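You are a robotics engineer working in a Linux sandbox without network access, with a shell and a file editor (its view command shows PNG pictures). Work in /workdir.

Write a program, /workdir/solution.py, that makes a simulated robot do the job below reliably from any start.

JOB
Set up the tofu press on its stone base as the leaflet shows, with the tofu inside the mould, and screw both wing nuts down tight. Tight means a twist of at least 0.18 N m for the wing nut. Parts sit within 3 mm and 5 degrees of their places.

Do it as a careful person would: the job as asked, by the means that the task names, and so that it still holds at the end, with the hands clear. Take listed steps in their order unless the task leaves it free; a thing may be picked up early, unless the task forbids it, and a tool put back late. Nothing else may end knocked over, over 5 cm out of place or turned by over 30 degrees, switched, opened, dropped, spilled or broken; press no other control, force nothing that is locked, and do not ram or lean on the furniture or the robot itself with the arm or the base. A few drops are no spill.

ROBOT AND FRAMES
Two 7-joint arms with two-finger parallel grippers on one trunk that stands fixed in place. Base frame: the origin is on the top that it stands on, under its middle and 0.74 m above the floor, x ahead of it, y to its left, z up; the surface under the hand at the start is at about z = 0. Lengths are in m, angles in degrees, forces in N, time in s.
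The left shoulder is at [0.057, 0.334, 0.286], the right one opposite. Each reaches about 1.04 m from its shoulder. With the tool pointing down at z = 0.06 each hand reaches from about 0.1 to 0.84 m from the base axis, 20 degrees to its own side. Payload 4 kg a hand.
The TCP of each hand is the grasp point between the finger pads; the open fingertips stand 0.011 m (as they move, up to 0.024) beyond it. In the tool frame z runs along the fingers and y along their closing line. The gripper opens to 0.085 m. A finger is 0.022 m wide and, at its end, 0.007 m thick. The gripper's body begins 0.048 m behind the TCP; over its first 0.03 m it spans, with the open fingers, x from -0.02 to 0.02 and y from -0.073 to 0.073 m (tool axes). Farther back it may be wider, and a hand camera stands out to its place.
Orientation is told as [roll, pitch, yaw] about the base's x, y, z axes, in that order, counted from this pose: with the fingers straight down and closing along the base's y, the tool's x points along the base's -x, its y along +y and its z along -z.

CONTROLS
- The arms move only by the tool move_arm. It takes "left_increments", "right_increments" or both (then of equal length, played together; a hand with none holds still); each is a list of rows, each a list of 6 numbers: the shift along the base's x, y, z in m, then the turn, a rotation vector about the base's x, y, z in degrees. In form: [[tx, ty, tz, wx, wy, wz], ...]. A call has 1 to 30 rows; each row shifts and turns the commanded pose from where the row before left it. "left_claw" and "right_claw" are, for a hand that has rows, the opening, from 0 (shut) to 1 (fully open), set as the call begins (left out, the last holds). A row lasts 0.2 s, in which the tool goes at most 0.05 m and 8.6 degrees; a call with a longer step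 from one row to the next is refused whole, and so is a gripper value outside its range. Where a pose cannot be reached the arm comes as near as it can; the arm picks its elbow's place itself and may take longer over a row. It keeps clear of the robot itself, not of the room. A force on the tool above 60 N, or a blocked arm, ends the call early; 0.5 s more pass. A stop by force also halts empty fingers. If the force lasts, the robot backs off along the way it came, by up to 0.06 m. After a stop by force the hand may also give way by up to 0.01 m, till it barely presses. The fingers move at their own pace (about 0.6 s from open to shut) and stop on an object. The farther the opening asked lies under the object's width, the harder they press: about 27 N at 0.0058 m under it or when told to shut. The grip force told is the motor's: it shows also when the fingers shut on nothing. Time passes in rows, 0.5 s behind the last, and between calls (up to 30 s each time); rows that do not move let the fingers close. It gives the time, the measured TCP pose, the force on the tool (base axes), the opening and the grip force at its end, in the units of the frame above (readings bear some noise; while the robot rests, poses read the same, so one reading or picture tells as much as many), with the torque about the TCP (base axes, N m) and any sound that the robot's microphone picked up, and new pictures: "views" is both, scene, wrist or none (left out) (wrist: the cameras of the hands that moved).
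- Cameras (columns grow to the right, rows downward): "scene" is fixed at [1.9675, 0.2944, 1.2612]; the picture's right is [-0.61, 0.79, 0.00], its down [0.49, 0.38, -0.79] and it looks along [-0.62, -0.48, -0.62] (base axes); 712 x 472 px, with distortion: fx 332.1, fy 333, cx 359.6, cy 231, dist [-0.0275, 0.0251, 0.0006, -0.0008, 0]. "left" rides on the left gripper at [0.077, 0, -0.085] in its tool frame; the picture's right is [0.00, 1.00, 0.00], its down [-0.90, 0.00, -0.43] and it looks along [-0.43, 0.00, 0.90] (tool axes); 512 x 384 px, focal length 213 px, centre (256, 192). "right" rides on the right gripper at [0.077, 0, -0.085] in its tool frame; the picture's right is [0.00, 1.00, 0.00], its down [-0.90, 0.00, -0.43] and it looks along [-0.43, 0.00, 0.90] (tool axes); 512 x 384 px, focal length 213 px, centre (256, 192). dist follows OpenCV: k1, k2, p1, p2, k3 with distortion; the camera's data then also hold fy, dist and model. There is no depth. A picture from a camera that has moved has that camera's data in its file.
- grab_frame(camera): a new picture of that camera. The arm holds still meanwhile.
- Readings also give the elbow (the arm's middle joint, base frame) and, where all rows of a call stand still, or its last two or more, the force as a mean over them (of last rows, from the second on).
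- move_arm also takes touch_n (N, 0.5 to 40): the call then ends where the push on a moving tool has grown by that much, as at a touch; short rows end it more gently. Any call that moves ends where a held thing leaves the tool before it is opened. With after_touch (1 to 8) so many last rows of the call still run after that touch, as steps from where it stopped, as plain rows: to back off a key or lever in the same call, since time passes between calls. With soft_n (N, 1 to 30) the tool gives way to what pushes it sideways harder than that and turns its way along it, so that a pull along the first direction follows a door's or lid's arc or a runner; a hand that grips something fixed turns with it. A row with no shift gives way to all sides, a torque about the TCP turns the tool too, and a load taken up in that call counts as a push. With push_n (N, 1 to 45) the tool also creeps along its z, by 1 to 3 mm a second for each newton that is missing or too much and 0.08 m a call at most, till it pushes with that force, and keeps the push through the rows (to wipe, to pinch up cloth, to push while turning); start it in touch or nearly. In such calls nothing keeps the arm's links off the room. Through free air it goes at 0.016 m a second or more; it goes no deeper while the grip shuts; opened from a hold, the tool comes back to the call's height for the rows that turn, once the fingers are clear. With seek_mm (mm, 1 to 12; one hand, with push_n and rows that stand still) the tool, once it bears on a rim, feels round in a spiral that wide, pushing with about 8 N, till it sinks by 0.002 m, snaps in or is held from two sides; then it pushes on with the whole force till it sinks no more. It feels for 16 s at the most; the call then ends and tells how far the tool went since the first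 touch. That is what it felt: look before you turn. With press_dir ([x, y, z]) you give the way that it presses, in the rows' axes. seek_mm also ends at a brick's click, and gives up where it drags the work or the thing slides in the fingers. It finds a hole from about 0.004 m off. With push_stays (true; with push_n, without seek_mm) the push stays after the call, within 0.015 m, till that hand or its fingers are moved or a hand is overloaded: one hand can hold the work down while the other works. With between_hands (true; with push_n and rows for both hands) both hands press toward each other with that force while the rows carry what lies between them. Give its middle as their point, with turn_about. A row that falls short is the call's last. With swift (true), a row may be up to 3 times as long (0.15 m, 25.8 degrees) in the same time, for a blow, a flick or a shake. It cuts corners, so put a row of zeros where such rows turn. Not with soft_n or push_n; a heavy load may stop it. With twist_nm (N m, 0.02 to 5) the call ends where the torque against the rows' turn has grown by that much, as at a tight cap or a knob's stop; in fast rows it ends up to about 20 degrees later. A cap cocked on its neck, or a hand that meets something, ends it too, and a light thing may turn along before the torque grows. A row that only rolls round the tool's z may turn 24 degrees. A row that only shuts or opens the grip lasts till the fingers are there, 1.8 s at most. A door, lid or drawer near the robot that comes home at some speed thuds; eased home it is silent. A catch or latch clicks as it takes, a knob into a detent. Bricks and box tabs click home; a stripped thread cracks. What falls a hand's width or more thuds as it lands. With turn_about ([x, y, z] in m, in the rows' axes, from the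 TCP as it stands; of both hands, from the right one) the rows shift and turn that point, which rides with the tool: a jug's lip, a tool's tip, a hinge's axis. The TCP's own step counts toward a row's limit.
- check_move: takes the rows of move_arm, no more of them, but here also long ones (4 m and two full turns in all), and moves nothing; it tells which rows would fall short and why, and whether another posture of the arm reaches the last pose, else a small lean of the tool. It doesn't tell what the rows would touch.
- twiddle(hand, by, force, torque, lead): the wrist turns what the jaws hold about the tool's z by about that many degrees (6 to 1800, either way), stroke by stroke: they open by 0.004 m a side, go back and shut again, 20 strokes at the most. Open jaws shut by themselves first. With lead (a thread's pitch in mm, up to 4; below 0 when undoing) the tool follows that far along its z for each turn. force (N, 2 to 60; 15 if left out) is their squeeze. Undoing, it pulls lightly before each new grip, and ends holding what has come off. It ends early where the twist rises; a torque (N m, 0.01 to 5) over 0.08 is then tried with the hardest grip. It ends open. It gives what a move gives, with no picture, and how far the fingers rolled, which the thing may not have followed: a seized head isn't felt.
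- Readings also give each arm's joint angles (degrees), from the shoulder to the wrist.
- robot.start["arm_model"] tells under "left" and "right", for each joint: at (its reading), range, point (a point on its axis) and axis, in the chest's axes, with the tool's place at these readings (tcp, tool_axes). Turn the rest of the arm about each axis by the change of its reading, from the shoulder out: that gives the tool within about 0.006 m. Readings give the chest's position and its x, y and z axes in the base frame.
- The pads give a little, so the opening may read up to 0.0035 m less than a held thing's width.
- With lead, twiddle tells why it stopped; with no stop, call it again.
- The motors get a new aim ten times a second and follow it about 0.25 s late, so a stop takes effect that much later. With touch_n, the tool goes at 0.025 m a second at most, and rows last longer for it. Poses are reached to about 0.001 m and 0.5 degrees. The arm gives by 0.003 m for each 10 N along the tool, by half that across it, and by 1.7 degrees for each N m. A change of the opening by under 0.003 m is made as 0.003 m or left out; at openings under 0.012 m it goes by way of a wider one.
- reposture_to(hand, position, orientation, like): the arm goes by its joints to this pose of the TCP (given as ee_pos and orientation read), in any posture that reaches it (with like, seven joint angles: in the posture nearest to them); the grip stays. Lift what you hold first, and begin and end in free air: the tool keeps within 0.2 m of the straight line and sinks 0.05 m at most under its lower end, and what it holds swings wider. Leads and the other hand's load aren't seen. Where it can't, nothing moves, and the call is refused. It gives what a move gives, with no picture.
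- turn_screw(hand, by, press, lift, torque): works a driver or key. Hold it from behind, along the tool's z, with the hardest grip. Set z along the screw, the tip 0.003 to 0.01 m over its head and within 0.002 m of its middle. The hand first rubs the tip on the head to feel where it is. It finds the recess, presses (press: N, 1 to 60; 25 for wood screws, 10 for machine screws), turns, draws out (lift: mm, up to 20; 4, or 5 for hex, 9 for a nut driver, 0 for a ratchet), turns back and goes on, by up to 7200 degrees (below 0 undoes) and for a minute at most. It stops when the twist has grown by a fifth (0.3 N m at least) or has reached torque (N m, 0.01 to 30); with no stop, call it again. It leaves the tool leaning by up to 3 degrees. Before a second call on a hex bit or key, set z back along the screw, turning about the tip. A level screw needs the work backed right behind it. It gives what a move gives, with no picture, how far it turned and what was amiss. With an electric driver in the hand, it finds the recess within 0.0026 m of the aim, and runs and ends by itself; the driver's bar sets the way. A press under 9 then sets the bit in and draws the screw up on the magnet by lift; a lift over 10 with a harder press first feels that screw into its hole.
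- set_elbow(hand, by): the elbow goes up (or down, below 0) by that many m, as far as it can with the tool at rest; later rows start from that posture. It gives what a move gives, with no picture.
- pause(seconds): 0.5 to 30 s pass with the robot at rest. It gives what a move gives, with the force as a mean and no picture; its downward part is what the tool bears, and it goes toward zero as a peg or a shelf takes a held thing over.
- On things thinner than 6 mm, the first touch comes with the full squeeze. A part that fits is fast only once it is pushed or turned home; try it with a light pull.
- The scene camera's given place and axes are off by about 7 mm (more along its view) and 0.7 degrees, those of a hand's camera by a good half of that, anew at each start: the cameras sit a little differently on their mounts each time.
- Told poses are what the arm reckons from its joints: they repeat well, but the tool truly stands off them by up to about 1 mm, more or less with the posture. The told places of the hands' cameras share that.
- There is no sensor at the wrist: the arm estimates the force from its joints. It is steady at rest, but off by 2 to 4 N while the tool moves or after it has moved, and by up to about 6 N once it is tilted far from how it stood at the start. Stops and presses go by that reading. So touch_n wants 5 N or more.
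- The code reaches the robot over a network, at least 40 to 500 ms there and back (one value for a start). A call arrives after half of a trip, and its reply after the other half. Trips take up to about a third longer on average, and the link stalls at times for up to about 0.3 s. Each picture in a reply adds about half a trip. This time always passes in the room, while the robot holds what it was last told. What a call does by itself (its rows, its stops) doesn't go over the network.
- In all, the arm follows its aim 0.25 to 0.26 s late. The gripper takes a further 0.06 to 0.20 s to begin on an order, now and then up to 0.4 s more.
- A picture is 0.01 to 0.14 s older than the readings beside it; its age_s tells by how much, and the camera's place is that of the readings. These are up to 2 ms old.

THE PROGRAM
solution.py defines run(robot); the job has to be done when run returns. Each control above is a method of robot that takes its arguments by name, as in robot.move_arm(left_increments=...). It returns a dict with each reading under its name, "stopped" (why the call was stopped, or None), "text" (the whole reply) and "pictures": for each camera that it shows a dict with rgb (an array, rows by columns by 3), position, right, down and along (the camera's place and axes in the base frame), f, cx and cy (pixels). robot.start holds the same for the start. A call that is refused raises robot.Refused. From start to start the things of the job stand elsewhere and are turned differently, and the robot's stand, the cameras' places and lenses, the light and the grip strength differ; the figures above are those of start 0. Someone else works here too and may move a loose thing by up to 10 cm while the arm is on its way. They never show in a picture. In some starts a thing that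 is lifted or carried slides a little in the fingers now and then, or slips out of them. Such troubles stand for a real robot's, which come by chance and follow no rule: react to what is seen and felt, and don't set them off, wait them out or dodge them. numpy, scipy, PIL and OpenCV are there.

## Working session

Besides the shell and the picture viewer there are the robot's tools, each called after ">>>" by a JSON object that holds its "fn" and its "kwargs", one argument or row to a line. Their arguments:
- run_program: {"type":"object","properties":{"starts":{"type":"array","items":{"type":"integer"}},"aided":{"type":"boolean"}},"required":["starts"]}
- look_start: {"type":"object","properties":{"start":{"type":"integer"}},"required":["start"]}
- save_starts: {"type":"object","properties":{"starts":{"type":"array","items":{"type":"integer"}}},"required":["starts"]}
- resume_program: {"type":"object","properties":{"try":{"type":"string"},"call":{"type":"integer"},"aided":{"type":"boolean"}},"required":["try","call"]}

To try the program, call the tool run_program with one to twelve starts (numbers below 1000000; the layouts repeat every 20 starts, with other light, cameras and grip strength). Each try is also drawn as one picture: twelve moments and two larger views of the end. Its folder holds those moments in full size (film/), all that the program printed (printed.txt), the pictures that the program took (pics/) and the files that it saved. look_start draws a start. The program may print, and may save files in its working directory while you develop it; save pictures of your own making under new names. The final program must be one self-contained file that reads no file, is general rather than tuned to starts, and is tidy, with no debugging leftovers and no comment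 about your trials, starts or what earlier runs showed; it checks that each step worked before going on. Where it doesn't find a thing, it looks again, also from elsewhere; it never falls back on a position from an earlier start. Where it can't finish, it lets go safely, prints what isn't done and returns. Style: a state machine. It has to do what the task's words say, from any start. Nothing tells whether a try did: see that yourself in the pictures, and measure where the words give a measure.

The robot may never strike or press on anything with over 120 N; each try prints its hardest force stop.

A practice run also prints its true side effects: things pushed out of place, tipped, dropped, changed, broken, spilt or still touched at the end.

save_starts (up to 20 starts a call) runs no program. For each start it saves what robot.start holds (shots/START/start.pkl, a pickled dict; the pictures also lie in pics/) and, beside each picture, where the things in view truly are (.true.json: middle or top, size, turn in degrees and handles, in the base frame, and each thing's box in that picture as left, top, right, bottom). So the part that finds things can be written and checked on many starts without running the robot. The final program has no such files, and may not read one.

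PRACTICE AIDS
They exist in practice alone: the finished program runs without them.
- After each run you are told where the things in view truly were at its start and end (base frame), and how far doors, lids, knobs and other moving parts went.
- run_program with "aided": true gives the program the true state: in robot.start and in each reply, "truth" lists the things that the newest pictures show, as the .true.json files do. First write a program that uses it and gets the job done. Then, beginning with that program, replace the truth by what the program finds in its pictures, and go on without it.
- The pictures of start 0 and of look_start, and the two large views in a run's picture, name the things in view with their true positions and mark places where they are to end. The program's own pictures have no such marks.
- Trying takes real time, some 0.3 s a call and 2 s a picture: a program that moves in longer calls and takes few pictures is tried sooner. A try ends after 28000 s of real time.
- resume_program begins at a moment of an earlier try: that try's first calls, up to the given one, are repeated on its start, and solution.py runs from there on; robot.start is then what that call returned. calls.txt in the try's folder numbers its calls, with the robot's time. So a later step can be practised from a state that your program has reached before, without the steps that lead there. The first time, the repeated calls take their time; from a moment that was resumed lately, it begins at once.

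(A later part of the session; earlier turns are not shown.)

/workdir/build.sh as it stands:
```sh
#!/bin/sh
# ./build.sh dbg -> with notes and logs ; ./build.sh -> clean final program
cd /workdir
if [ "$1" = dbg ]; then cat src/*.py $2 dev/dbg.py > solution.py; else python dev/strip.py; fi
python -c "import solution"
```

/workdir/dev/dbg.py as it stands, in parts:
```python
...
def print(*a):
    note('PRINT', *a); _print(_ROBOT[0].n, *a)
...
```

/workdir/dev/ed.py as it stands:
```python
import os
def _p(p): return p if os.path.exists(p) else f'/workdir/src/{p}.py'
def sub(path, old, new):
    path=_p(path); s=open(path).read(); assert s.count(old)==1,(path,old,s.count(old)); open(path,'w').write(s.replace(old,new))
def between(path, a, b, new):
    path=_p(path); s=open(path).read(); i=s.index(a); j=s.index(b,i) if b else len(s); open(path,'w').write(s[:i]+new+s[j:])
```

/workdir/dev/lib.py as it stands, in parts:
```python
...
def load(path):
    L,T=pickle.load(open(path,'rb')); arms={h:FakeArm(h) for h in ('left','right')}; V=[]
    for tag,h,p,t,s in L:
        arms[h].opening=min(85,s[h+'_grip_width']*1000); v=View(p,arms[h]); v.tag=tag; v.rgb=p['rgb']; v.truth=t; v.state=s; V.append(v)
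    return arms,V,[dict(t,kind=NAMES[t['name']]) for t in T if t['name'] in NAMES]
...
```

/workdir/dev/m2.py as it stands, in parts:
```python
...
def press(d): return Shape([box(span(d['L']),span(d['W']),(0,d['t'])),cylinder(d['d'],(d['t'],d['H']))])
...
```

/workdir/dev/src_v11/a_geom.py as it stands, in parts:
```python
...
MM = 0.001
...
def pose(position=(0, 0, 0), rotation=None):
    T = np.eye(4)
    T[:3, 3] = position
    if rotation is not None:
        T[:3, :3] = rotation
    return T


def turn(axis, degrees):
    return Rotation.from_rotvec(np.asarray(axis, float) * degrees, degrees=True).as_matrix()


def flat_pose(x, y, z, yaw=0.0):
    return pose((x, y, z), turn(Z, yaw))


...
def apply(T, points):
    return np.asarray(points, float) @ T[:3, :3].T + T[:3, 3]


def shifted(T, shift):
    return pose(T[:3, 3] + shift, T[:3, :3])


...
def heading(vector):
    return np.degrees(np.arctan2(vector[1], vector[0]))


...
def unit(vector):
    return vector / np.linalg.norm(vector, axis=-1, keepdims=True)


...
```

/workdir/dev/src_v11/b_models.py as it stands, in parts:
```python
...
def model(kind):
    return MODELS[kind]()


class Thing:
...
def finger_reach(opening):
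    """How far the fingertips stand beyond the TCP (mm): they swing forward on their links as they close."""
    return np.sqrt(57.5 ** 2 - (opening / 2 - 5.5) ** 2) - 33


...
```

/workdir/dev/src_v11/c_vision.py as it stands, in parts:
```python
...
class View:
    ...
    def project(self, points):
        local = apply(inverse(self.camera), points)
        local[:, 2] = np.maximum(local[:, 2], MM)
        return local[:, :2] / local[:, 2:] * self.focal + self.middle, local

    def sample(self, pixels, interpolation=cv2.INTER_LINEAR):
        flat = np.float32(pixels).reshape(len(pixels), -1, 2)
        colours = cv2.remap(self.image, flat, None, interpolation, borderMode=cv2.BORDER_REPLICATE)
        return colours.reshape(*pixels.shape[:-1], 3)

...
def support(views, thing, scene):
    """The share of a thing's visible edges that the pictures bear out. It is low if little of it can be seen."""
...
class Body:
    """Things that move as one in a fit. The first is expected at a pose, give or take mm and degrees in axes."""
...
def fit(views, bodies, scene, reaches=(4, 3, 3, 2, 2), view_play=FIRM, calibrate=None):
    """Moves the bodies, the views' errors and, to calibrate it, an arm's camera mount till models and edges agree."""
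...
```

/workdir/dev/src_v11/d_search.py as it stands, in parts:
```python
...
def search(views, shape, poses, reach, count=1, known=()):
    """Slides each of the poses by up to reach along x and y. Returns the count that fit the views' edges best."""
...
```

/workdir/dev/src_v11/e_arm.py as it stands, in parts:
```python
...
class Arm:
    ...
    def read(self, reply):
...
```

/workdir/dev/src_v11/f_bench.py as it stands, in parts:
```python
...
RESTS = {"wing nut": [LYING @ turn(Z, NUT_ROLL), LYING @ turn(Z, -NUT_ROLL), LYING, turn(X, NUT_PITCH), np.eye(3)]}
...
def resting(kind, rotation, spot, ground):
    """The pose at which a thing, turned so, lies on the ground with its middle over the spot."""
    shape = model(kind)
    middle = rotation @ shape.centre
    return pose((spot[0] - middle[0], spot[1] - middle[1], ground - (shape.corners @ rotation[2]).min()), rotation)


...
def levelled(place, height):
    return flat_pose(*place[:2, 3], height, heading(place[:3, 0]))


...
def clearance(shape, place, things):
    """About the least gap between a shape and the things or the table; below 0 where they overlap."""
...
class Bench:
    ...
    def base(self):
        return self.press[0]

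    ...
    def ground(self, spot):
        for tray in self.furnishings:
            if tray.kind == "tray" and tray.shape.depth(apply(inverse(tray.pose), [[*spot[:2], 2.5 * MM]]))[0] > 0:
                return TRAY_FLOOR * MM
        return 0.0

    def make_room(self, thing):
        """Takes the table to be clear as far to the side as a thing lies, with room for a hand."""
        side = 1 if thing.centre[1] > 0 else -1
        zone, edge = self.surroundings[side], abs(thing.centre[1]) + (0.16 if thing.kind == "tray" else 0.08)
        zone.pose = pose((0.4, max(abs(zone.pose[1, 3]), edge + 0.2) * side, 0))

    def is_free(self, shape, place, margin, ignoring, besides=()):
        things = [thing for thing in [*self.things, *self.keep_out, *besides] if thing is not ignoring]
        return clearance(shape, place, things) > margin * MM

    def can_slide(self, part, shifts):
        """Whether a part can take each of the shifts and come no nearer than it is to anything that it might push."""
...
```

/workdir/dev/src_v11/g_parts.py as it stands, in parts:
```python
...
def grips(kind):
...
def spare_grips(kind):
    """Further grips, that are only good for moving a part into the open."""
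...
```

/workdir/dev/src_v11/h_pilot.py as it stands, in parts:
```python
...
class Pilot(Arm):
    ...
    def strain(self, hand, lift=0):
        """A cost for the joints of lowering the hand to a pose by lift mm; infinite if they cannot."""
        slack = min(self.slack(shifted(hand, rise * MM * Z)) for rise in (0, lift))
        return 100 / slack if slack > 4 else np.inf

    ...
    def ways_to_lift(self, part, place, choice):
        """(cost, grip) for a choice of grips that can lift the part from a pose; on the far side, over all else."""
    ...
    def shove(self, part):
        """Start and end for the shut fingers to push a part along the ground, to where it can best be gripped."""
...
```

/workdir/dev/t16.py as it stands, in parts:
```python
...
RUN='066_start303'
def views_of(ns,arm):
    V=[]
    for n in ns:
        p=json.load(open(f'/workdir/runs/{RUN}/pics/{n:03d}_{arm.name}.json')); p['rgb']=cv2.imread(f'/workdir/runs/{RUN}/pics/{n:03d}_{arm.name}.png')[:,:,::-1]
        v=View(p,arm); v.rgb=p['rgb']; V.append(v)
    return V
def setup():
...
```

View /workdir/v/s.png

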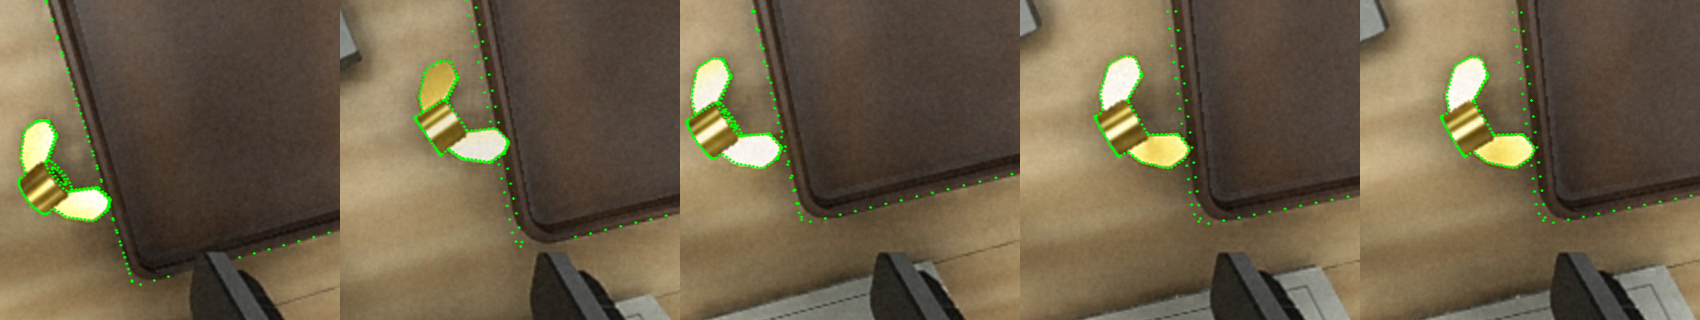

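```bash
cd /workdir && grep -n "def shove" -A32 src/h_pilot.py; grep -n "def nudge" -A22 src/i_job.py; grep -n "failed_grips" src/*.py; cat d; ls dev
```

```text
253:    def shove(self, part):
254-        """Start and end for the shut fingers to push a part along the ground, to where it can best be gripped."""
255-        points, room, options = apply(part.pose, part.shape.points), self.bench.elbow_room(part), []
256-        yaw, fingers = self.easy_yaw(pose(part.centre)), hand_model(0)
257-        leans = [(0, 0), *product((14, 28, 40), range(0, 360, 45))]
258-        for azimuth, length in product(range(0, 360, 15), (0.042, 0.02)):
259-            ahead, left, _ = turn(Z, azimuth).T
260-            path = np.outer(np.linspace(0.2, 1, 5) * length, ahead)
261-            if not self.bench.can_slide(part, path):
262-                continue
263-            cramped = max(0.32 - np.linalg.norm((part.centre + path[-1] - self.shoulder)[:2]), 0)
264-            is_freed = any(self.ways_to_lift(part, shifted(part.pose, path[-1]), grips(part.kind)))
265-            merit = sum(min(room(points + way), 0.04) for way in path[::2]) - 3 * cramped + 0.05 * is_freed
266-            behind = ((points - part.centre) @ ahead)[np.abs((points - part.centre) @ left) < 0.013].min()
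267-            for height, (lean, toward) in product((4, 6.5, 10.5, 15), leans):
268-                tips = np.r_[part.centre[:2], points[:, 2].min() + height * MM]
269-                rotation = turn(turn(Z, toward) @ X, lean) @ hand_rotation(yaw + wrap(azimuth + 90 - yaw, 180))
270-                ends = [pose(tips + (behind + way) * ahead, rotation) @ pose(-finger_reach(0) * MM * Z)
271-                        for way in np.linspace(-0.018, length - 0.012, 3)]
272-                options.append((merit - (height + 3 * lean) * MM / 10, ends))
273-        for _, ends in sorted(options, key=lambda option: -option[0]):
274-            if (all(self.strain(end, 40) < 8 and self.bench.is_free(fingers, end, 1.5, part) for end in ends)
275-                    and clearance(fingers, ends[0], [part]) > 1.5 * MM):
276-                return ends[::2]
277-        raise Trouble("no grip is free")
201:    def nudge(self):
202-        """Pushes a part that lies too near to something into the open."""
203-        self.shifts += 1
204-        if self.shifts > 8:
205-            raise Trouble("no grip is free")
206-        arm = self.arm
207-        start, end = arm.shove(self.part)
208-        arm.travel(shifted(start, 0.04 * Z), 0)
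209-        if not arm.feel(start):
210-            arm.feel(end, touch=7)
211-            self.part.pose = shifted(self.part.pose, twist_between(start, arm.pose)[:3] * (0.7, 0.7, 0))
212-            arm.go(shifted(arm.pose, -4 * MM * unit(end[:3, 3] - start[:3, 3])))
213-        arm.go(shifted(arm.pose, 0.05 * Z), stride=0.015)
214-        self.part.failed_grips = []
215-        return self.examine
216-
217-    def close_in(self, arm, grip, outward):
218-        """From 0.06 m off in the direction outward, looks at the part once more, goes to it and grips it."""
219-        part, giver = self.part, arm.partner
220-        scene = self.bench.things + [giver.body]
221-        part.failed_grips.append(grip)
222-        arm.travel(shifted(part.pose @ grip.hand, 0.06 * outward), grip.opening)
223-        view = arm.look()
src/b_models.py:92:        self.failed_grips = []
src/b_models.py:99:        return [grip for grip in grips if all(grip is not failed for failed in self.failed_grips)]
src/i_job.py:196:        if self.part.failed_grips and self.part.kind != "wing nut":
src/i_job.py:197:            self.part.failed_grips = []
src/i_job.py:214:        self.part.failed_grips = []
src/i_job.py:221:        part.failed_grips.append(grip)
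src/i_job.py:231:            part.failed_grips = []
src/i_job.py:255:        arm.load, part.failed_grips = part, []
#!/bin/bash
# ./d SEED 'kind','kind' : dbg build that drops those parts once
cd /workdir; (echo; echo "DROP_SEED=$1; DROP_KINDS=[$2]"; cat dev/drop.py) > /tmp/drop_.py; ./build.sh dbg /tmp/drop_.py
all.py
dbg.py
drop.py
ed.py
ex1.py
ex2.py
ex3.py
ex4.py
ex5.py
ex_common.py
expo.py
h1.py
h2.py
lastpics.py
lay.py
lib.py
m1.py
m2.pkl
m2.py
m3.py
m4.py
m5.py
m6.py
meas.py
off.py
pics.py
q.py
rec.py
res.py
show.py
sl.py
solution_v10.py
solution_v11.py
src_v1
src_v10
src_v11
src_v2
src_v3
src_v4
src_v5
src_v6
src_v7
src_v8
src_v9
strip.py
t1.pkl
t1.py
t10.py
t11.py
t12.py
t13.py
t14.py
t15.py
t16.py
t2.py
t3.py
t4.py
t5.py
t6.py
t7.py
t8.py
t9.py
w1.py
w2.py
w3.py
x1.py
x2.py
x3.py
x4.py
```

```bash
cd /workdir && python - <<'E'
import sys; sys.path.insert(0,'dev')
from ed import *
sub('b_models','''        self.failed_grips = []
''','''        self.failed_grips, self.pushes = [], []
''')
sub('b_models','''        return [grip for grip in grips if all(grip is not failed for failed in self.failed_grips)]
''','''        return [grip for grip in grips if all(grip is not failed for failed in self.failed_grips)]

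    def has_withstood(self, ahead):
        """Whether it was pushed in about this direction before, and has stayed where it was."""
        return any(way @ ahead > 0.9 and np.linalg.norm(spot - self.centre) < 4 * MM for spot, way in self.pushes)
''')
sub('h_pilot','''            if not self.bench.can_slide(part, path):''','''            if part.has_withstood(ahead) or not self.bench.can_slide(part, path):''')
sub('h_pilot','''            if (all(self.strain(end, 40) < 8 and self.bench.is_free(fingers, end, 1.5, part) for end in ends)
                    and clearance(fingers, ends[0], [part]) > 1.5 * MM):
''','''            if (all(self.strain(end, 40) < 8 and self.bench.is_free(fingers, end, 1.5, part) for end in ends)
                    and clearance(fingers, ends[0], [part]) > 1.5 * MM
                    and any(clearance(fingers, shifted(end, 4 * MM * Z), [part]) < 0 for end in ends[1:])):
''')
sub('i_job','''        start, end = arm.shove(self.part)
        arm.travel''','''        start, end = arm.shove(self.part)
        ahead = unit(end[:3, 3] - start[:3, 3])
        self.part.pushes.append((self.part.centre, ahead))
        arm.travel''')
sub('i_job','''-4 * MM * unit(end[:3, 3] - start[:3, 3])))''','''-4 * MM * ahead))''')
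E
cat > dev/t17.py <<'E'
__name__='x'
exec(open('/workdir/dev/t16.py').read())
j=setup(); b=j.bench; arm=j.arm; rng=np.random.default_rng(int(sys.argv[1]))
tip=lambda p:apply(p,finger_reach(0)*MM*Z)*1000
def play(P,verbose):
    nut=j.part=Thing('wing nut',P); b.loose=[nut]; log=[]
    for k in range(9):
        if any(any(a.ways_to_lift(nut,nut.pose,grips('wing nut')+spare_grips('wing nut'))) for a in j.arms): return k,log
        t=time.time()
        try: st,en=arm.shove(nut)
        except Trouble: return 'none%d'%k,log
        ahead=unit(en[:3,3]-st[:3,3]); nut.pushes.append((nut.centre,ahead)); L=np.linalg.norm(en[:3,3]-st[:3,3])-0.018
        log.append('az%d h%d l%d L%d %.0fs'%(heading(ahead),tip(st)[2],np.degrees(np.arccos(-st[2,2])),L*1000,time.time()-t))
        nut.pose=shifted(nut.pose,ahead*L)
    return 'many',log
if sys.argv[1]=='0':
    for P in pickle.load(open('/workdir/v/nut303.pkl','rb'))[:3]: print(play(P,1),flush=True)
n=0
while n<int(sys.argv[2]):
    spot=rng.uniform((.33,-.45),(.66,-.05)); 
    P=resting('wing nut',turn(Z,rng.uniform(0,360))@RESTS['wing nut'][rng.integers(2)],spot,b.ground(spot))
    b.loose=[]
    if clearance(model('wing nut'),shifted(P,1*MM*Z),b.things)<0.3*MM: continue
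    r=play(P,0); n+=1
    if r[0]!=0: print(n,spot,b.ground(spot),r,flush=True)
E
(timeout 550 python dev/t17.py 0 80 > v/a.txt 2>&1 & timeout 550 python dev/t17.py 1 100 > v/b.txt 2>&1; wait); cat v/a.txt v/b.txt
```

```text
(2, ['az165 h15 l14 L29 4s', 'az90 h15 l14 L30 2s'])
(1, ['az149 h14 l14 L29 2s'])
(1, ['az165 h14 l39 L30 5s'])
4 [ 0.65 -0.44] 0.0 ('none0', [])
6 [ 0.57 -0.44] 0.0 ('none0', [])
7 [ 0.35 -0.31] 0.0 (2, ['az120 h15 l14 L8 1s', 'az90 h4 l0 L30 1s'])
8 [ 0.62 -0.43] 0.0 ('none2', ['az0 h15 l27 L8 1s', 'az0 h15 l27 L8 1s'])
/workdir/dev/t17.py:13: RuntimeWarning: invalid value encountered in arccos
  log.append('az%d h%d l%d L%d %.0fs'%(heading(ahead),tip(st)[2],np.degrees(np.arccos(-st[2,2])),L*1000,time.time()-t))
Traceback (most recent call last):
  File "/workdir/dev/t17.py", line 24, in <module>
    r=play(P,0); n+=1
  File "/workdir/dev/t17.py", line 13, in play
    log.append('az%d h%d l%d L%d %.0fs'%(heading(ahead),tip(st)[2],np.degrees(np.arccos(-st[2,2])),L*1000,time.time()-t))
               ~~~~~~~~~~~~~~~~~~~~~~~~^~~~~~~~~~~~~~~~~~~~~~~~~~~~~~~~~~~~~~~~~~~~~~~~~~~~~~~~~~~~~~~~~~~~~~~~~~~~~~~~~
ValueError: cannot convert float NaN to integer
2 [ 0.63 -0.43] 0.0 ('none0', [])
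4 [ 0.42 -0.45] 0.0 ('none0', [])
6 [ 0.54 -0.13] 0.0 ('many', ['az164 h10 l14 L7 4s', 'az164 h6 l14 L7 3s', 'az164 h6 l27 L7 5s', 'az0 h4 l14 L8 2s', 'az-14 h10 l39 L8 5s', 'az-15 h10 l39 L8 5s', 'az135 h15 l14 L7 4s', 'az180 h6 l27 L8 4s', 'az180 h10 l39 L8 3s'])
7 [ 0.52 -0.44] 0.0 ('none0', [])
9 [ 0.36 -0.25] 0.0 (3, ['az105 h15 l14 L29 1s', 'az90 h4 l0 L7 1s', 'az-104 h4 l0 L7 1s'])
12 [ 0.5  -0.44] 0.0 ('none0', [])
14 [ 0.53 -0.13] 0.0 ('none4', ['az164 h10 l27 L7 3s', 'az14 h15 l14 L7 2s', 'az-15 h10 l39 L7 3s', 'az180 h6 l27 L8 3s'])
15 [ 0.58 -0.44] 0.0 ('none0', [])
16 [ 0.35 -0.38] 0.0 (2, ['az-149 h15 l14 L8 1s', 'az-105 h4 l0 L7 1s'])
17 [ 0.64 -0.44] 0.0 ('none0', [])
18 [ 0.34 -0.42] 0.0 ('none7', ['az15 h10 l27 L8 1s', 'az0 h4 l14 L30 1s', 'az0 h4 l0 L8 0s', 'az0 h4 l0 L8 0s', 'az0 h4 l0 L8 0s', 'az180 h15 l14 L30 0s', 'az0 h4 l0 L30 0s'])
20 [ 0.34 -0.42] 0.0 ('many', ['az0 h6 l14 L30 1s', 'az0 h6 l14 L8 0s', 'az0 h6 l14 L30 0s', 'az0 h6 l14 L8 0s', 'az0 h6 l14 L30 0s', 'az0 h6 l14 L30 0s', 'az180 h6 l14 L7 0s', 'az180 h6 l14 L29 0s', 'az0 h6 l14 L8 0s'])
21 [ 0.35 -0.38] 0.0 (1, ['az-135 h15 l14 L29 1s'])
22 [ 0.35 -0.37] 0.0 ('many', ['az-120 h15 l14 L8 1s', 'az-75 h10 l14 L30 1s', 'az-135 h15 l14 L7 1s', 'az135 h10 l39 L7 1s', 'az-30 h6 l13 L8 1s', 'az-165 h15 l14 L7 1s', 'az-14 h4 l14 L7 1s', 'az-165 h15 l14 L7 1s', 'az150 h15 l39 L29 2s'])
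23 [ 0.65 -0.45] 0.0 ('none0', [])
24 [ 0.54 -0.43] 0.0 ('none0', [])
29 [ 0.57 -0.1 ] 0.0 ('none0', [])
33 [ 0.34 -0.38] 0.0 (4, ['az-120 h15 l14 L8 1s', 'az-90 h4 l0 L8 1s', 'az-59 h6 l14 L8 1s', 'az149 h10 l13 L8 1s'])
35 [ 0.35 -0.42] 0.0 ('many', ['az0 h6 l14 L30 0s', 'az180 h6 l14 L8 0s', 'az0 h6 l14 L30 0s', 'az0 h6 l14 L30 0s', 'az180 h6 l14 L8 0s', 'az180 h6 l14 L8 0s', 'az180 h6 l14 L30 0s', 'az180 h6 l14 L8 0s', 'az0 h6 l14 L8 0s'])
36 [ 0.5  -0.43] 0.0 ('none0', [])
39 [ 0.34 -0.44] 0.0 ('none0', [])
40 [ 0.62 -0.1 ] 0.0 (1, ['az0 h4 l14 L30 2s'])
43 [ 0.57 -0.14] 0.0 (1, ['az30 h15 l14 L29 1s'])
45 [ 0.65 -0.45] 0.0 ('none0', [])
46 [ 0.34 -0.4 ] 0.0 (4, ['az-150 h15 l14 L7 1s', 'az-45 h6 l14 L7 1s', 'az150 h10 l27 L7 1s', 'az150 h6 l14 L7 1s'])
47 [ 0.34 -0.38] 0.0 (3, ['az-120 h15 l13 L8 1s', 'az-90 h4 l0 L8 1s', 'az-105 h4 l0 L7 1s'])
48 [ 0.47 -0.43] 0.0 ('none0', [])
/workdir/dev/t17.py:13: RuntimeWarning: invalid value encountered in arccos
  log.append('az%d h%d l%d L%d %.0fs'%(heading(ahead),tip(st)[2],np.degrees(np.arccos(-st[2,2])),L*1000,time.time()-t))
Traceback (most recent call last):
  File "/workdir/dev/t17.py", line 24, in <module>
    r=play(P,0); n+=1
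  File "/workdir/dev/t17.py", line 13, in play
    log.append('az%d h%d l%d L%d %.0fs'%(heading(ahead),tip(st)[2],np.degrees(np.arccos(-st[2,2])),L*1000,time.time()-t))
               ~~~~~~~~~~~~~~~~~~~~~~~~^~~~~~~~~~~~~~~~~~~~~~~~~~~~~~~~~~~~~~~~~~~~~~~~~~~~~~~~~~~~~~~~~~~~~~~~~~~~~~~~~
ValueError: cannot convert float NaN to integer
```

```bash
cd /workdir && python - <<'E'
s=open('dev/t17.py').read()
s=s.replace("np.arccos(-st[2,2])","np.arccos(min(1,-st[2,2]))").replace("-0.018\n","-0.011\n").replace("    for k in range(9):\n","    b.surroundings[-1].pose=pose((0.4,-0.6,0)); [b.make_room(t) for t in b.furnishings]\n    for k in range(9):\n        b.make_room(nut)\n").replace("(.33,-.45),(.66,-.05)","(.33,-.45),(.66,.0)")
open('dev/t17.py','w').write(s)
E
(timeout 400 python dev/t17.py 2 150 > v/a.txt 2>&1 & timeout 400 python dev/t17.py 1 150 > v/b.txt 2>&1; wait); cat v/a.txt v/b.txt | cut -c1-200
```

```text
2 [ 0.35 -0.33] 0.0 (1, ['az104 h15 l14 L37 1s'])
4 [ 0.43 -0.03] 0.0 (1, ['az120 h10 l28 L37 10s'])
6 [ 0.37 -0.42] 0.0 (1, ['az-30 h4 l0 L36 1s'])
7 [ 0.59 -0.43] 0.0 (1, ['az-150 h15 l14 L37 1s'])
14 [ 0.41 -0.42] 0.0 (1, ['az-135 h15 l14 L36 1s'])
15 [ 0.42 -0.12] 0.0 (1, ['az105 h15 l14 L37 1s'])
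18 [ 0.46 -0.12] 0.0 (2, ['az-165 h4 l14 L15 0s', 'az165 h15 l14 L36 2s'])
20 [ 0.63 -0.08] 0.0 (1, ['az45 h4 l0 L36 2s'])
32 [ 0.59 -0.43] 0.0 (1, ['az-149 h15 l14 L36 1s'])
35 [ 0.62 -0.44] 0.0 (1, ['az-59 h15 l14 L15 1s'])
37 [ 0.35 -0.35] 0.0 (1, ['az-120 h15 l13 L36 1s'])
43 [ 0.63 -0.1 ] 0.0 (1, ['az0 h4 l14 L37 1s'])
45 [ 0.63 -0.05] 0.0 (2, ['az90 h4 l0 L37 9s', 'az-75 h4 l0 L36 8s'])
51 [ 0.42 -0.12] 0.0 (1, ['az120 h15 l14 L37 1s'])
52 [ 0.41 -0.43] 0.0 (1, ['az-60 h15 l14 L37 1s'])
53 [ 0.36 -0.18] 0.0 (1, ['az-105 h10 l13 L37 0s'])
58 [ 0.57 -0.43] 0.0 (1, ['az-120 h15 l14 L36 1s'])
60 [ 0.57 -0.43] 0.0 (1, ['az-59 h15 l14 L36 1s'])
63 [ 0.57 -0.12] 0.0 (1, ['az180 h4 l14 L15 2s'])
72 [ 0.35 -0.25] 0.0 (3, ['az135 h15 l14 L14 1s', 'az90 h4 l0 L15 1s', 'az-104 h4 l0 L15 1s'])
75 [ 0.37 -0.14] 0.0 (1, ['az75 h15 l39 L37 1s'])
76 [ 0.62 -0.14] 0.0 (1, ['az45 h15 l14 L36 1s'])
81 [ 0.35 -0.36] 0.0 (2, ['az-120 h15 l14 L15 1s', 'az-75 h4 l0 L36 1s'])
85 [ 0.35 -0.35] 0.0 (1, ['az-120 h15 l13 L36 1s'])
86 [ 0.62 -0.03] 0.0 ('none0', [])
91 [ 0.37 -0.41] 0.0 (1, ['az-90 h15 l14 L37 1s'])
94 [ 0.36 -0.06] 0.0 (1, ['az59 h15 l39 L37 3s'])
96 [ 0.63 -0.44] 0.0 (1, ['az-105 h10 l14 L37 1s'])
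97 [ 0.39 -0.12] 0.0 (1, ['az90 h15 l27 L36 1s'])
98 [ 0.4  -0.12] 0.0 (1, ['az105 h15 l14 L37 2s'])
99 [ 0.59 -0.14] 0.0 (1, ['az45 h15 l14 L37 2s'])
100 [ 0.35 -0.25] 0.0 (1, ['az90 h4 l0 L37 1s'])
101 [ 0.62 -0.09] 0.0 (1, ['az-104 h4 l0 L14 3s'])
102 [ 0.45 -0.42] 0.0 (1, ['az-135 h15 l14 L36 1s'])
103 [ 0.63 -0.07] 0.0 (1, ['az75 h4 l0 L36 5s'])
104 [ 0.35 -0.13] 0.0 (1, ['az75 h15 l39 L36 1s'])
105 [ 0.63 -0.14] 0.0 (1, ['az59 h15 l13 L37 1s'])
110 [ 0.58 -0.14] 0.0 (1, ['az30 h15 l14 L36 2s'])
111 [ 0.64 -0.05] 0.0 (1, ['az74 h4 l0 L37 5s'])
119 [ 0.36 -0.02] 0.0 (1, ['az-75 h10 l0 L37 5s'])
120 [ 0.35 -0.29] 0.0 (1, ['az104 h15 l27 L37 1s'])
121 [ 0.35 -0.37] 0.0 (2, ['az90 h15 l27 L36 1s', 'az90 h4 l0 L37 1s'])
123 [ 0.37 -0.42] 0.0 (1, ['az-90 h15 l14 L37 1s'])
132 [ 0.35 -0.35] 0.0 (1, ['az-105 h15 l14 L36 1s'])
133 [ 0.35 -0.08] 0.0 (1, ['az-75 h15 l27 L37 5s'])
134 [ 0.59 -0.13] 0.0 (1, ['az30 h15 l14 L15 1s'])
135 [ 0.35 -0.29] 0.0 (1, ['az105 h15 l27 L36 1s'])
138 [ 0.41 -0.43] 0.0 (1, ['az-149 h15 l14 L36 1s'])
140 [ 0.35 -0.42] 0.0 (1, ['az-59 h4 l0 L36 1s'])
146 [ 0.61 -0.14] 0.0 (1, ['az30 h15 l14 L36 1s'])
147 [ 0.57 -0.11] 0.0 ('none6', ['az-165 h10 l39 L37 9s', 'az-164 h6 l27 L14 4s', 'az14 h4 l14 L15 3s', 'az164 h6 l14 L14 6s', 'az14 h4 l14 L15 9s', 'az180 h10 l27 L15 9s'])
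2 [ 0.63 -0.43] 0.0 (1, ['az-120 h15 l14 L15 1s'])
6 [ 0.46 -0.12] 0.0 (1, ['az165 h4 l14 L36 2s'])
8 [ 0.63 -0.14] 0.0 (1, ['az45 h15 l14 L36 1s'])
9 [ 0.36 -0.23] 0.0 (1, ['az-165 h15 l13 L15 2s'])
18 [ 0.35 -0.37] 0.0 (2, ['az-75 h15 l27 L37 1s', 'az-90 h15 l14 L36 0s'])
23 [ 0.35 -0.38] 0.0 (2, ['az-104 h15 l14 L37 1s', 'az-75 h4 l0 L37 1s'])
24 [ 0.35 -0.35] 0.0 (2, ['az-120 h15 l13 L15 1s', 'az-75 h4 l0 L37 1s'])
26 [ 0.54 -0.43] 0.0 (1, ['az-149 h15 l14 L36 1s'])
29 [ 0.42 -0.13] 0.0 (1, ['az105 h15 l14 L37 1s'])
32 [ 0.38 -0.13] 0.0 (1, ['az90 h15 l14 L37 1s'])
37 [ 0.34 -0.37] 0.0 (2, ['az-90 h4 l0 L37 1s', 'az-59 h6 l14 L36 1s'])
38 [ 0.44 -0.13] 0.0 (1, ['az119 h15 l14 L36 2s'])
40 [ 0.55 -0.13] 0.0 ('none3', ['az164 h4 l14 L15 2s', 'az180 h6 l27 L15 3s', 'az15 h4 l13 L14 3s'])
50 [ 0.58 -0.13] 0.0 (1, ['az30 h15 l14 L36 2s'])
51 [ 0.54 -0.11] 0.0 ('none1', ['az0 h15 l27 L15 7s'])
58 [ 0.34 -0.39] 0.0 (1, ['az-90 h4 l0 L37 1s'])
60 [ 0.34 -0.37] 0.0 (2, ['az-90 h4 l0 L37 1s', 'az-59 h6 l14 L36 1s'])
70 [ 0.35 -0.18] 0.0 (3, ['az75 h10 l13 L14 0s', 'az90 h4 l0 L37 0s', 'az75 h10 l27 L37 1s'])
71 [ 0.35 -0.28] 0.0 (1, ['az105 h15 l14 L37 1s'])
72 [ 0.65 -0.13] 0.0 (1, ['az59 h15 l13 L37 1s'])
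77 [ 0.56 -0.13] 0.0 (2, ['az59 h15 l13 L15 3s', 'az-14 h15 l39 L14 3s'])
80 [ 0.47 -0.12] 0.0 (6, ['az-14 h4 l0 L15 1s', 'az-14 h6 l14 L15 1s', 'az0 h4 l14 L36 1s', 'az14 h6 l14 L15 2s', 'az-15 h10 l39 L14 3s', 'az14 h10 l39 L14 2s'])
82 [ 0.64 -0.09] 0.0 (1, ['az14 h4 l0 L37 1s'])
90 [ 0.54 -0.13] 0.0 (8, ['az164 h4 l14 L14 2s', 'az14 h6 l14 L15 1s', 'az180 h10 l27 L15 3s', 'az180 h6 l27 L15 1s', 'az0 h4 l14 L14 1s', 'az-14 h10 l39 L15 1s', 'az-14 h10 l39 L15 3s', 'az0 h10 l39 
91 [ 0.36 -0.13] 0.0 (1, ['az75 h10 l14 L36 1s'])
93 [ 0.63 -0.04] 0.0 (1, ['az-75 h4 l0 L36 8s'])
94 [ 0.36 -0.42] 0.0 (1, ['az-30 h4 l0 L36 1s'])
98 [ 0.57 -0.14] 0.0 (1, ['az59 h15 l14 L15 2s'])
101 [ 0.4  -0.42] 0.0 (1, ['az-59 h15 l13 L15 1s'])
104 [ 0.35 -0.1 ] 0.0 (6, ['az-90 h10 l0 L15 3s', 'az90 h10 l0 L36 3s', 'az-90 h10 l0 L14 5s', 'az-90 h10 l0 L15 4s', 'az-90 h10 l0 L15 3s', 'az75 h15 l39 L36 2s'])
111 [ 0.64 -0.43] 0.0 (1, ['az-135 h15 l14 L36 1s'])
113 [ 0.59 -0.14] 0.0 (1, ['az30 h15 l14 L36 2s'])
115 [ 0.44 -0.09] 0.0 (1, ['az120 h10 l39 L37 7s'])
117 [ 0.63 -0.07] 0.0 (1, ['az75 h4 l0 L36 5s'])
118 [ 0.6  -0.43] 0.0 (1, ['az-104 h15 l14 L15 1s'])
120 [ 0.58 -0.13] 0.0 (2, ['az164 h4 l0 L14 1s', 'az0 h10 l39 L37 2s'])
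121 [ 0.37 -0.42] 0.0 (1, ['az-30 h4 l0 L36 1s'])
122 [ 0.63 -0.44] 0.0 (1, ['az-135 h15 l14 L36 1s'])
129 [ 0.49 -0.42] 0.0 (1, ['az-135 h15 l14 L36 1s'])
132 [ 0.44 -0.13] 0.0 (1, ['az134 h15 l14 L37 1s'])
138 [ 0.57 -0.11] 0.0 (1, ['az0 h10 l39 L37 6s'])
140 [ 0.35 -0.27] 0.0 (6, ['az75 h4 l0 L15 1s', 'az90 h15 l14 L36 1s', 'az75 h4 l0 L15 1s', 'az90 h15 l14 L36 1s', 'az90 h15 l14 L37 0s', 'az75 h4 l0 L36 0s'])
141 [ 0.33 -0.2 ] 0.0 (1, ['az-120 h15 l39 L36 2s'])
143 [ 0.35 -0.4 ] 0.0 (1, ['az-90 h4 l0 L37 1s'])
144 [ 0.54 -0.43] 0.0 (1, ['az-135 h15 l14 L36 1s'])
146 [ 0.35 -0.23] 0.0 (1, ['az135 h15 l14 L14 1s'])
147 [ 0.44 -0.05] 0.0 (1, ['az104 h10 l27 L36 11s'])
148 [ 0.35 -0.19] 0.0 (3, ['az74 h4 l0 L15 0s', 'az-90 h4 l0 L37 0s', 'az180 h15 l14 L15 1s'])
149 [ 0.5  -0.13] 0.0 ('none6', ['az0 h4 l14 L15 1s', 'az15 h15 l14 L14 1s', 'az-14 h10 l39 L14 3s', 'az164 h6 l14 L14 2s', 'az180 h6 l27 L15 2s', 'az-14 h10 l39 L15 2s'])
```

```bash
cd /workdir && cat dev/drop.py; cat dev/res.py; cat > dev/t18.py <<'E'
__name__='x'
exec(open('/workdir/dev/t16.py').read())
j=setup(); b=j.bench; arm=j.arms[1]
ns=sorted(int(p.split('/')[-1].split('_')[0]) for p in glob.glob(f'/workdir/runs/{RUN}/pics/*left.png')); print(ns[:12])
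C=views_of(ns[4:10],arm); base=Thing('base',b.base.pose); body=Body([base],(30,30,.7),(.05,.05,10))
for view in C:
    poses = [levelled(base.pose, 0) @ flat_pose(0, 0, 0, swing) for swing in (-2, 0, 2)]
    view.error[:3] = base.pose[:3, 3] - search([view], base.shape, poses, 0.03)[0][:3, 3]
fit(C,[body],[],reaches=(7,6,5,4,3,3),view_play=(6,.5)); fit(C,[body],[],reaches=(3,3,2,2,2,2),calibrate=arm); print([support([v],base,[]) for v in C])
arm.grey=np.median(np.vstack([v.sample(v.project(apply(base.pose, base.shape.core[:16]))[0]) for v in C]),0)
b.loose=[Thing('wing nut',pickle.load(open('/workdir/v/nut303.pkl','rb'))[0])]
V=views_of((866,869),j.arms[0]); fit(V,[Body([t],2,2) for t in b.press[1:]],b.things); print([round(support(V,t,b.things),2) for t in b.press])
s=dict(todo=['wing nut'],arm=0,arms=[(a.mount,a.grey,a.offsets) for a in j.arms],bench={k:[(t.kind,t.pose) for t in getattr(b,k)] for k in ('furnishings','loose','press','stands')})
pickle.dump((842,s),open('/workdir/resume.pkl','wb'))
E
python dev/t18.py; ./build.sh dbg
```

```text
# development only: lets each listed part fall once, somewhere on its way, to practise the recovery
_DROPS = set(DROP_KINDS); _rng = np.random.default_rng(DROP_SEED)
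_go = Arm.go
def _go_drop(self, *waypoints, opening=None, stride=0.035, swing=7.0):
    load = getattr(self, 'load', None)
    if load and len(waypoints) > 1 and load.kind in _DROPS:
        _DROPS.discard(load.kind)
        rows = rows_through(self.route(waypoints, stride, swing)); k = _rng.integers(2, max(3, min(len(rows) - 4, 16)))
        self.play(rows[:k]); self.play(rows[k:k + 2], self.opening + 14); self.set_opening(max(self.opening - 28, 0) if load.kind != "tofu" else self.opening - 14)
        note('DROPPED', load.kind, k, len(rows), self.pose[:3, 3] * 1000)
        raise Trouble('dropped on purpose')
    return _go(self, *waypoints, opening=opening, stride=stride, swing=swing)
Arm.go = _go_drop
# res.py RUN CALL : embeds the job's knowledge at that call (a next_part moment) into solution.py for resume_program
import sys,glob,pickle,base64
run=sorted(glob.glob(f'/workdir/runs/{sys.argv[1]}*'))[-1]; S=pickle.load(open(run+'/snap.pkl','rb'))
if len(sys.argv)<3: print({k:v['todo'][:1] for k,v in S.items()}); sys.exit()
n=int(sys.argv[2]); s=open('/workdir/solution.py').read()
s=s.replace("os.path.exists('/workdir/resume.pkl') and ","").replace("_pickle.load(open('/workdir/resume.pkl', 'rb'))","_pickle.loads(%r)"%pickle.dumps((n,S[n])))
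open('/workdir/solution.py','w').write(s); print(run,n,S[n]['todo'])
[0, 41, 44, 48, 52, 55, 59, 62, 66, 69, 101, 104]
[np.float64(0.736973537634878), np.float64(0.7899457336999287), np.float64(0.7546410185320643), np.float64(0.7863063239037599), np.float64(0.8137774906604289), np.float64(0.7442549970450945)]
[np.float64(0.71), np.float64(0.51), 0.0, np.float64(0.82), np.float64(0.75), np.float64(0.67), np.float64(0.89), np.float64(0.84), np.float64(0.91), np.float64(0.79), np.float64(0.54)]
```

>>> {"fn": "resume_program", "kwargs": {
  "try": "066_start303",
  "call": 842,
  "aided": true
}}

```text
start 303: the program ran to its end; ended at 1803 s after 276 calls; force stops 0; side effects: none; picture: runs/067_start303/film.png
truly, at the start (base frame, m): stone press base middle [0.524, 0.03, 0.076], turned 96.0 degrees; drain board middle [0.606, -0.285, 0.019], turned 87.0 degrees; block of tofu middle [0.492, -0.329, 0.023], turned 87.0 degrees; pressing board middle [0.411, -0.324, 0.024], turned 87.0 degrees; round pressure block middle [0.502, -0.188, 0.023], turned -48.0 degrees; press crossbar middle [0.525, 0.4, 0.02], turned -180.0 degrees; long mould board middle [0.54, 0.28, 0.035], turned 90.0 degrees; short mould board middle [0.64, 0.28, 0.035], turned 90.0 degrees; long mould board middle [0.49, 0.28, 0.035], turned 90.0 degrees; short mould board middle [0.59, 0.28, 0.035], turned 90.0 degrees; wing nut middle [0.427, -0.223, 0.014], turned -101.0 degrees; wing nut middle [0.416, 0.238, 0.014], turned 10.0 degrees; tofu press leaflet middle [0.24, 0.02, 0.133], turned 90.0 degrees; mould board tray middle [0.525, 0.315, 0.009], turned 90.0 degrees; tofu tray middle [0.526, -0.281, 0.007], turned 87.0 degrees
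truly, at the end (base frame, m): stone press base middle [0.524, 0.03, 0.076], turned 96.0 degrees; drain board middle [0.524, 0.03, 0.036], turned 96.0 degrees; pressing board middle [0.524, 0.031, 0.093], turned 96.0 degrees; round pressure block middle [0.524, 0.031, 0.102], turned -19.0 degrees; press crossbar middle [0.523, 0.031, 0.127], turned 96.0 degrees; long mould board middle [0.49, 0.027, 0.06], turned 96.0 degrees; short mould board middle [0.518, 0.085, 0.06], turned -174.0 degrees; long mould board middle [0.558, 0.033, 0.06], turned 96.0 degrees; short mould board middle [0.53, -0.025, 0.06], turned -174.0 degrees; wing nut middle [0.512, 0.134, 0.146], turned -33.0 degrees; wing nut middle [0.535, -0.073, 0.146], turned -44.0 degrees; patchwork cloth middle [0.32, 0.583, 0.024], its own corners [[0.317, 0.595, 0.006], [0.35, 0.699, 0.006], [0.291, 0.547, 0.031], [0.352, 0.53, 0.014]], 15% lying open; flat bamboo basket middle [0.345, 0.595, 0.018], turned 90.0 degrees; mould board tray middle [0.525, 0.315, 0.009], turned 90.0 degrees; tofu tray middle [0.526, -0.281, 0.007], turned 87.0 degrees
1118 The press is set up and both nuts are tight.
```

```bash
cd /workdir && rm resume.pkl; head -40 runs/067_start303/notes.txt | cut -c1-170
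```

```text
 842 next_part ['wing nut']
 842 examine ['wing nut']
 848    fits [0.92 0.91 0.91 0.41 0.91]
 848 examine 0.92 [ 431.53 -127.97    9.04] [-0.33  0.94  0.05] T[-1 -1  0]/87
 848 plan ['wing nut']
 848 nudge ['wing nut']
 854 examine ['wing nut']
 860    fits [0.9  0.09 0.88 0.39 0.88]
 860 examine 0.90 [ 430.97 -127.98    8.68] [-0.28  0.96  0.03] T[ 0 -1  0]/87
 860 plan ['wing nut']
 860 nudge ['wing nut']
 866 examine ['wing nut']
 872    fits [0.91 0.11 0.9  0.24 0.91]
 872 examine 0.91 [ 428.16 -116.08    8.27] [-0.13  0.99  0.  ] T[ 0 -1  1]/90
 872 plan ['wing nut']
 872 plan [('right', 'pass on', 7, 35, [438, -264, 99]), ('left', 'fit', 0, 58, [512, 134, 141])]
 872 pick ['wing nut']
 879 pick 0.95 [-0.74  0.55 -0.17] 16.00 28.80 [ 0.4  0.9 -1.1] T[ 0 -1  1]/90
 881 carry ['wing nut']
 882    check: right hand would fall short: row 4, 5, 6 (row 4: joint 4 at its end (1 is at the shoulder); short by 0.039 m and 38.0 degrees; another posture of the arm r
 883    check: right hand would fall short: row 5, 6 (row 5: joint 4 at its end (1 is at the shoulder); short by 0.016 m and 23.0 degrees; another posture of the arm reac
 886 take_over ['wing nut']
 893 pick 0.60 [ 1.96 -0.39  1.39] 43.20 32.80 [ 3.6 -0.1 -0.4] T[5 2 6]/29
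 898 carry ['wing nut']
 903 spot [436   4 309] [ 0.37  0.65 -0.66]
 903 lower ['wing nut']
 905    slides [0.23 0.32 0.21 0.2 ]
 905   watch [0.33 0.45 0.44 0.28] chg [ 4.3 -1.7 -7.   0.3 -2.1 -0.7] err [-1.6 -0.1 41.4 -0.5 -2.   0.8] F -1 T[-1  1 -1]/15
 908   watch [0.35 0.42 0.38 0.29] chg [-0.2 -0.1  0.3 -0.3 -0.7  0.3] err [ 0.4 -0.5 18.   0.3 -0.2 -0.4] F 1 T[-1  0 -1]/14
 911    slides [0.37 0.4  0.15 0.17]
 911   watch [0.43 0.41 0.38 0.26] chg [-1.6  0.   0.4 -0.3 -4.6  1.9] err [ 0.8  0.1 14.7  1.3 -4.7 -2.3] F 1 T[-1  0  0]/14
 914   watch [0.42 0.44 0.41 0.24] chg [-0.  -0.  -0.1 -0.2 -1.   0.6] err [ 0.7  0.3 12.8  0.7 -2.5 -0.8] F 0 T[0 0 0]/14
 917   watch [0.42 0.39 0.42 0.24] chg [-0.2  0.1 -0.  -0.3 -0.8  0.2] err [ 0.2  0.2 12.6  0.1 -1.1 -0.5] F 1 T[0 0 0]/15
 920   watch [0.43 0.44 0.43 0.26] chg [-0.   0.   0.  -0.1 -0.2 -0. ] err [ 0.4  0.7 12.6  0.3 -1.2 -0.5] F 0 T[0 0 0]/15
 920 BLOCKED 12.57
 920 try_again ['wing nut']
 921 lower ['wing nut']
 923   watch [0.42 0.36 0.45 0.3 ] chg [-0.1  0.   0.2 -0.1  0.  -0. ] err [ 0.3  0.5 20.3  0.3 -1.2 -0.4] F -1 T[0 0 0]/15
 926    slides [0.4  0.41 0.12 0.24]
 926   watch [0.44 0.44 0.43 0.29] chg [-1.   0.1  0.9 -0.2 -1.3  0.3] err [ 1.5 -0.1 16.8  0.4 -1.7 -0.3] F 0 T[-1  0  2]/15
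```

```bash
cd /workdir && cp -r src dev/src_v12; ./d 21 "'wing nut','short board','pressing board'"; sed -i 's/np.random.default_rng(DROP_SEED)/np.random.default_rng()/' solution.py
```

```text
(no output)
```

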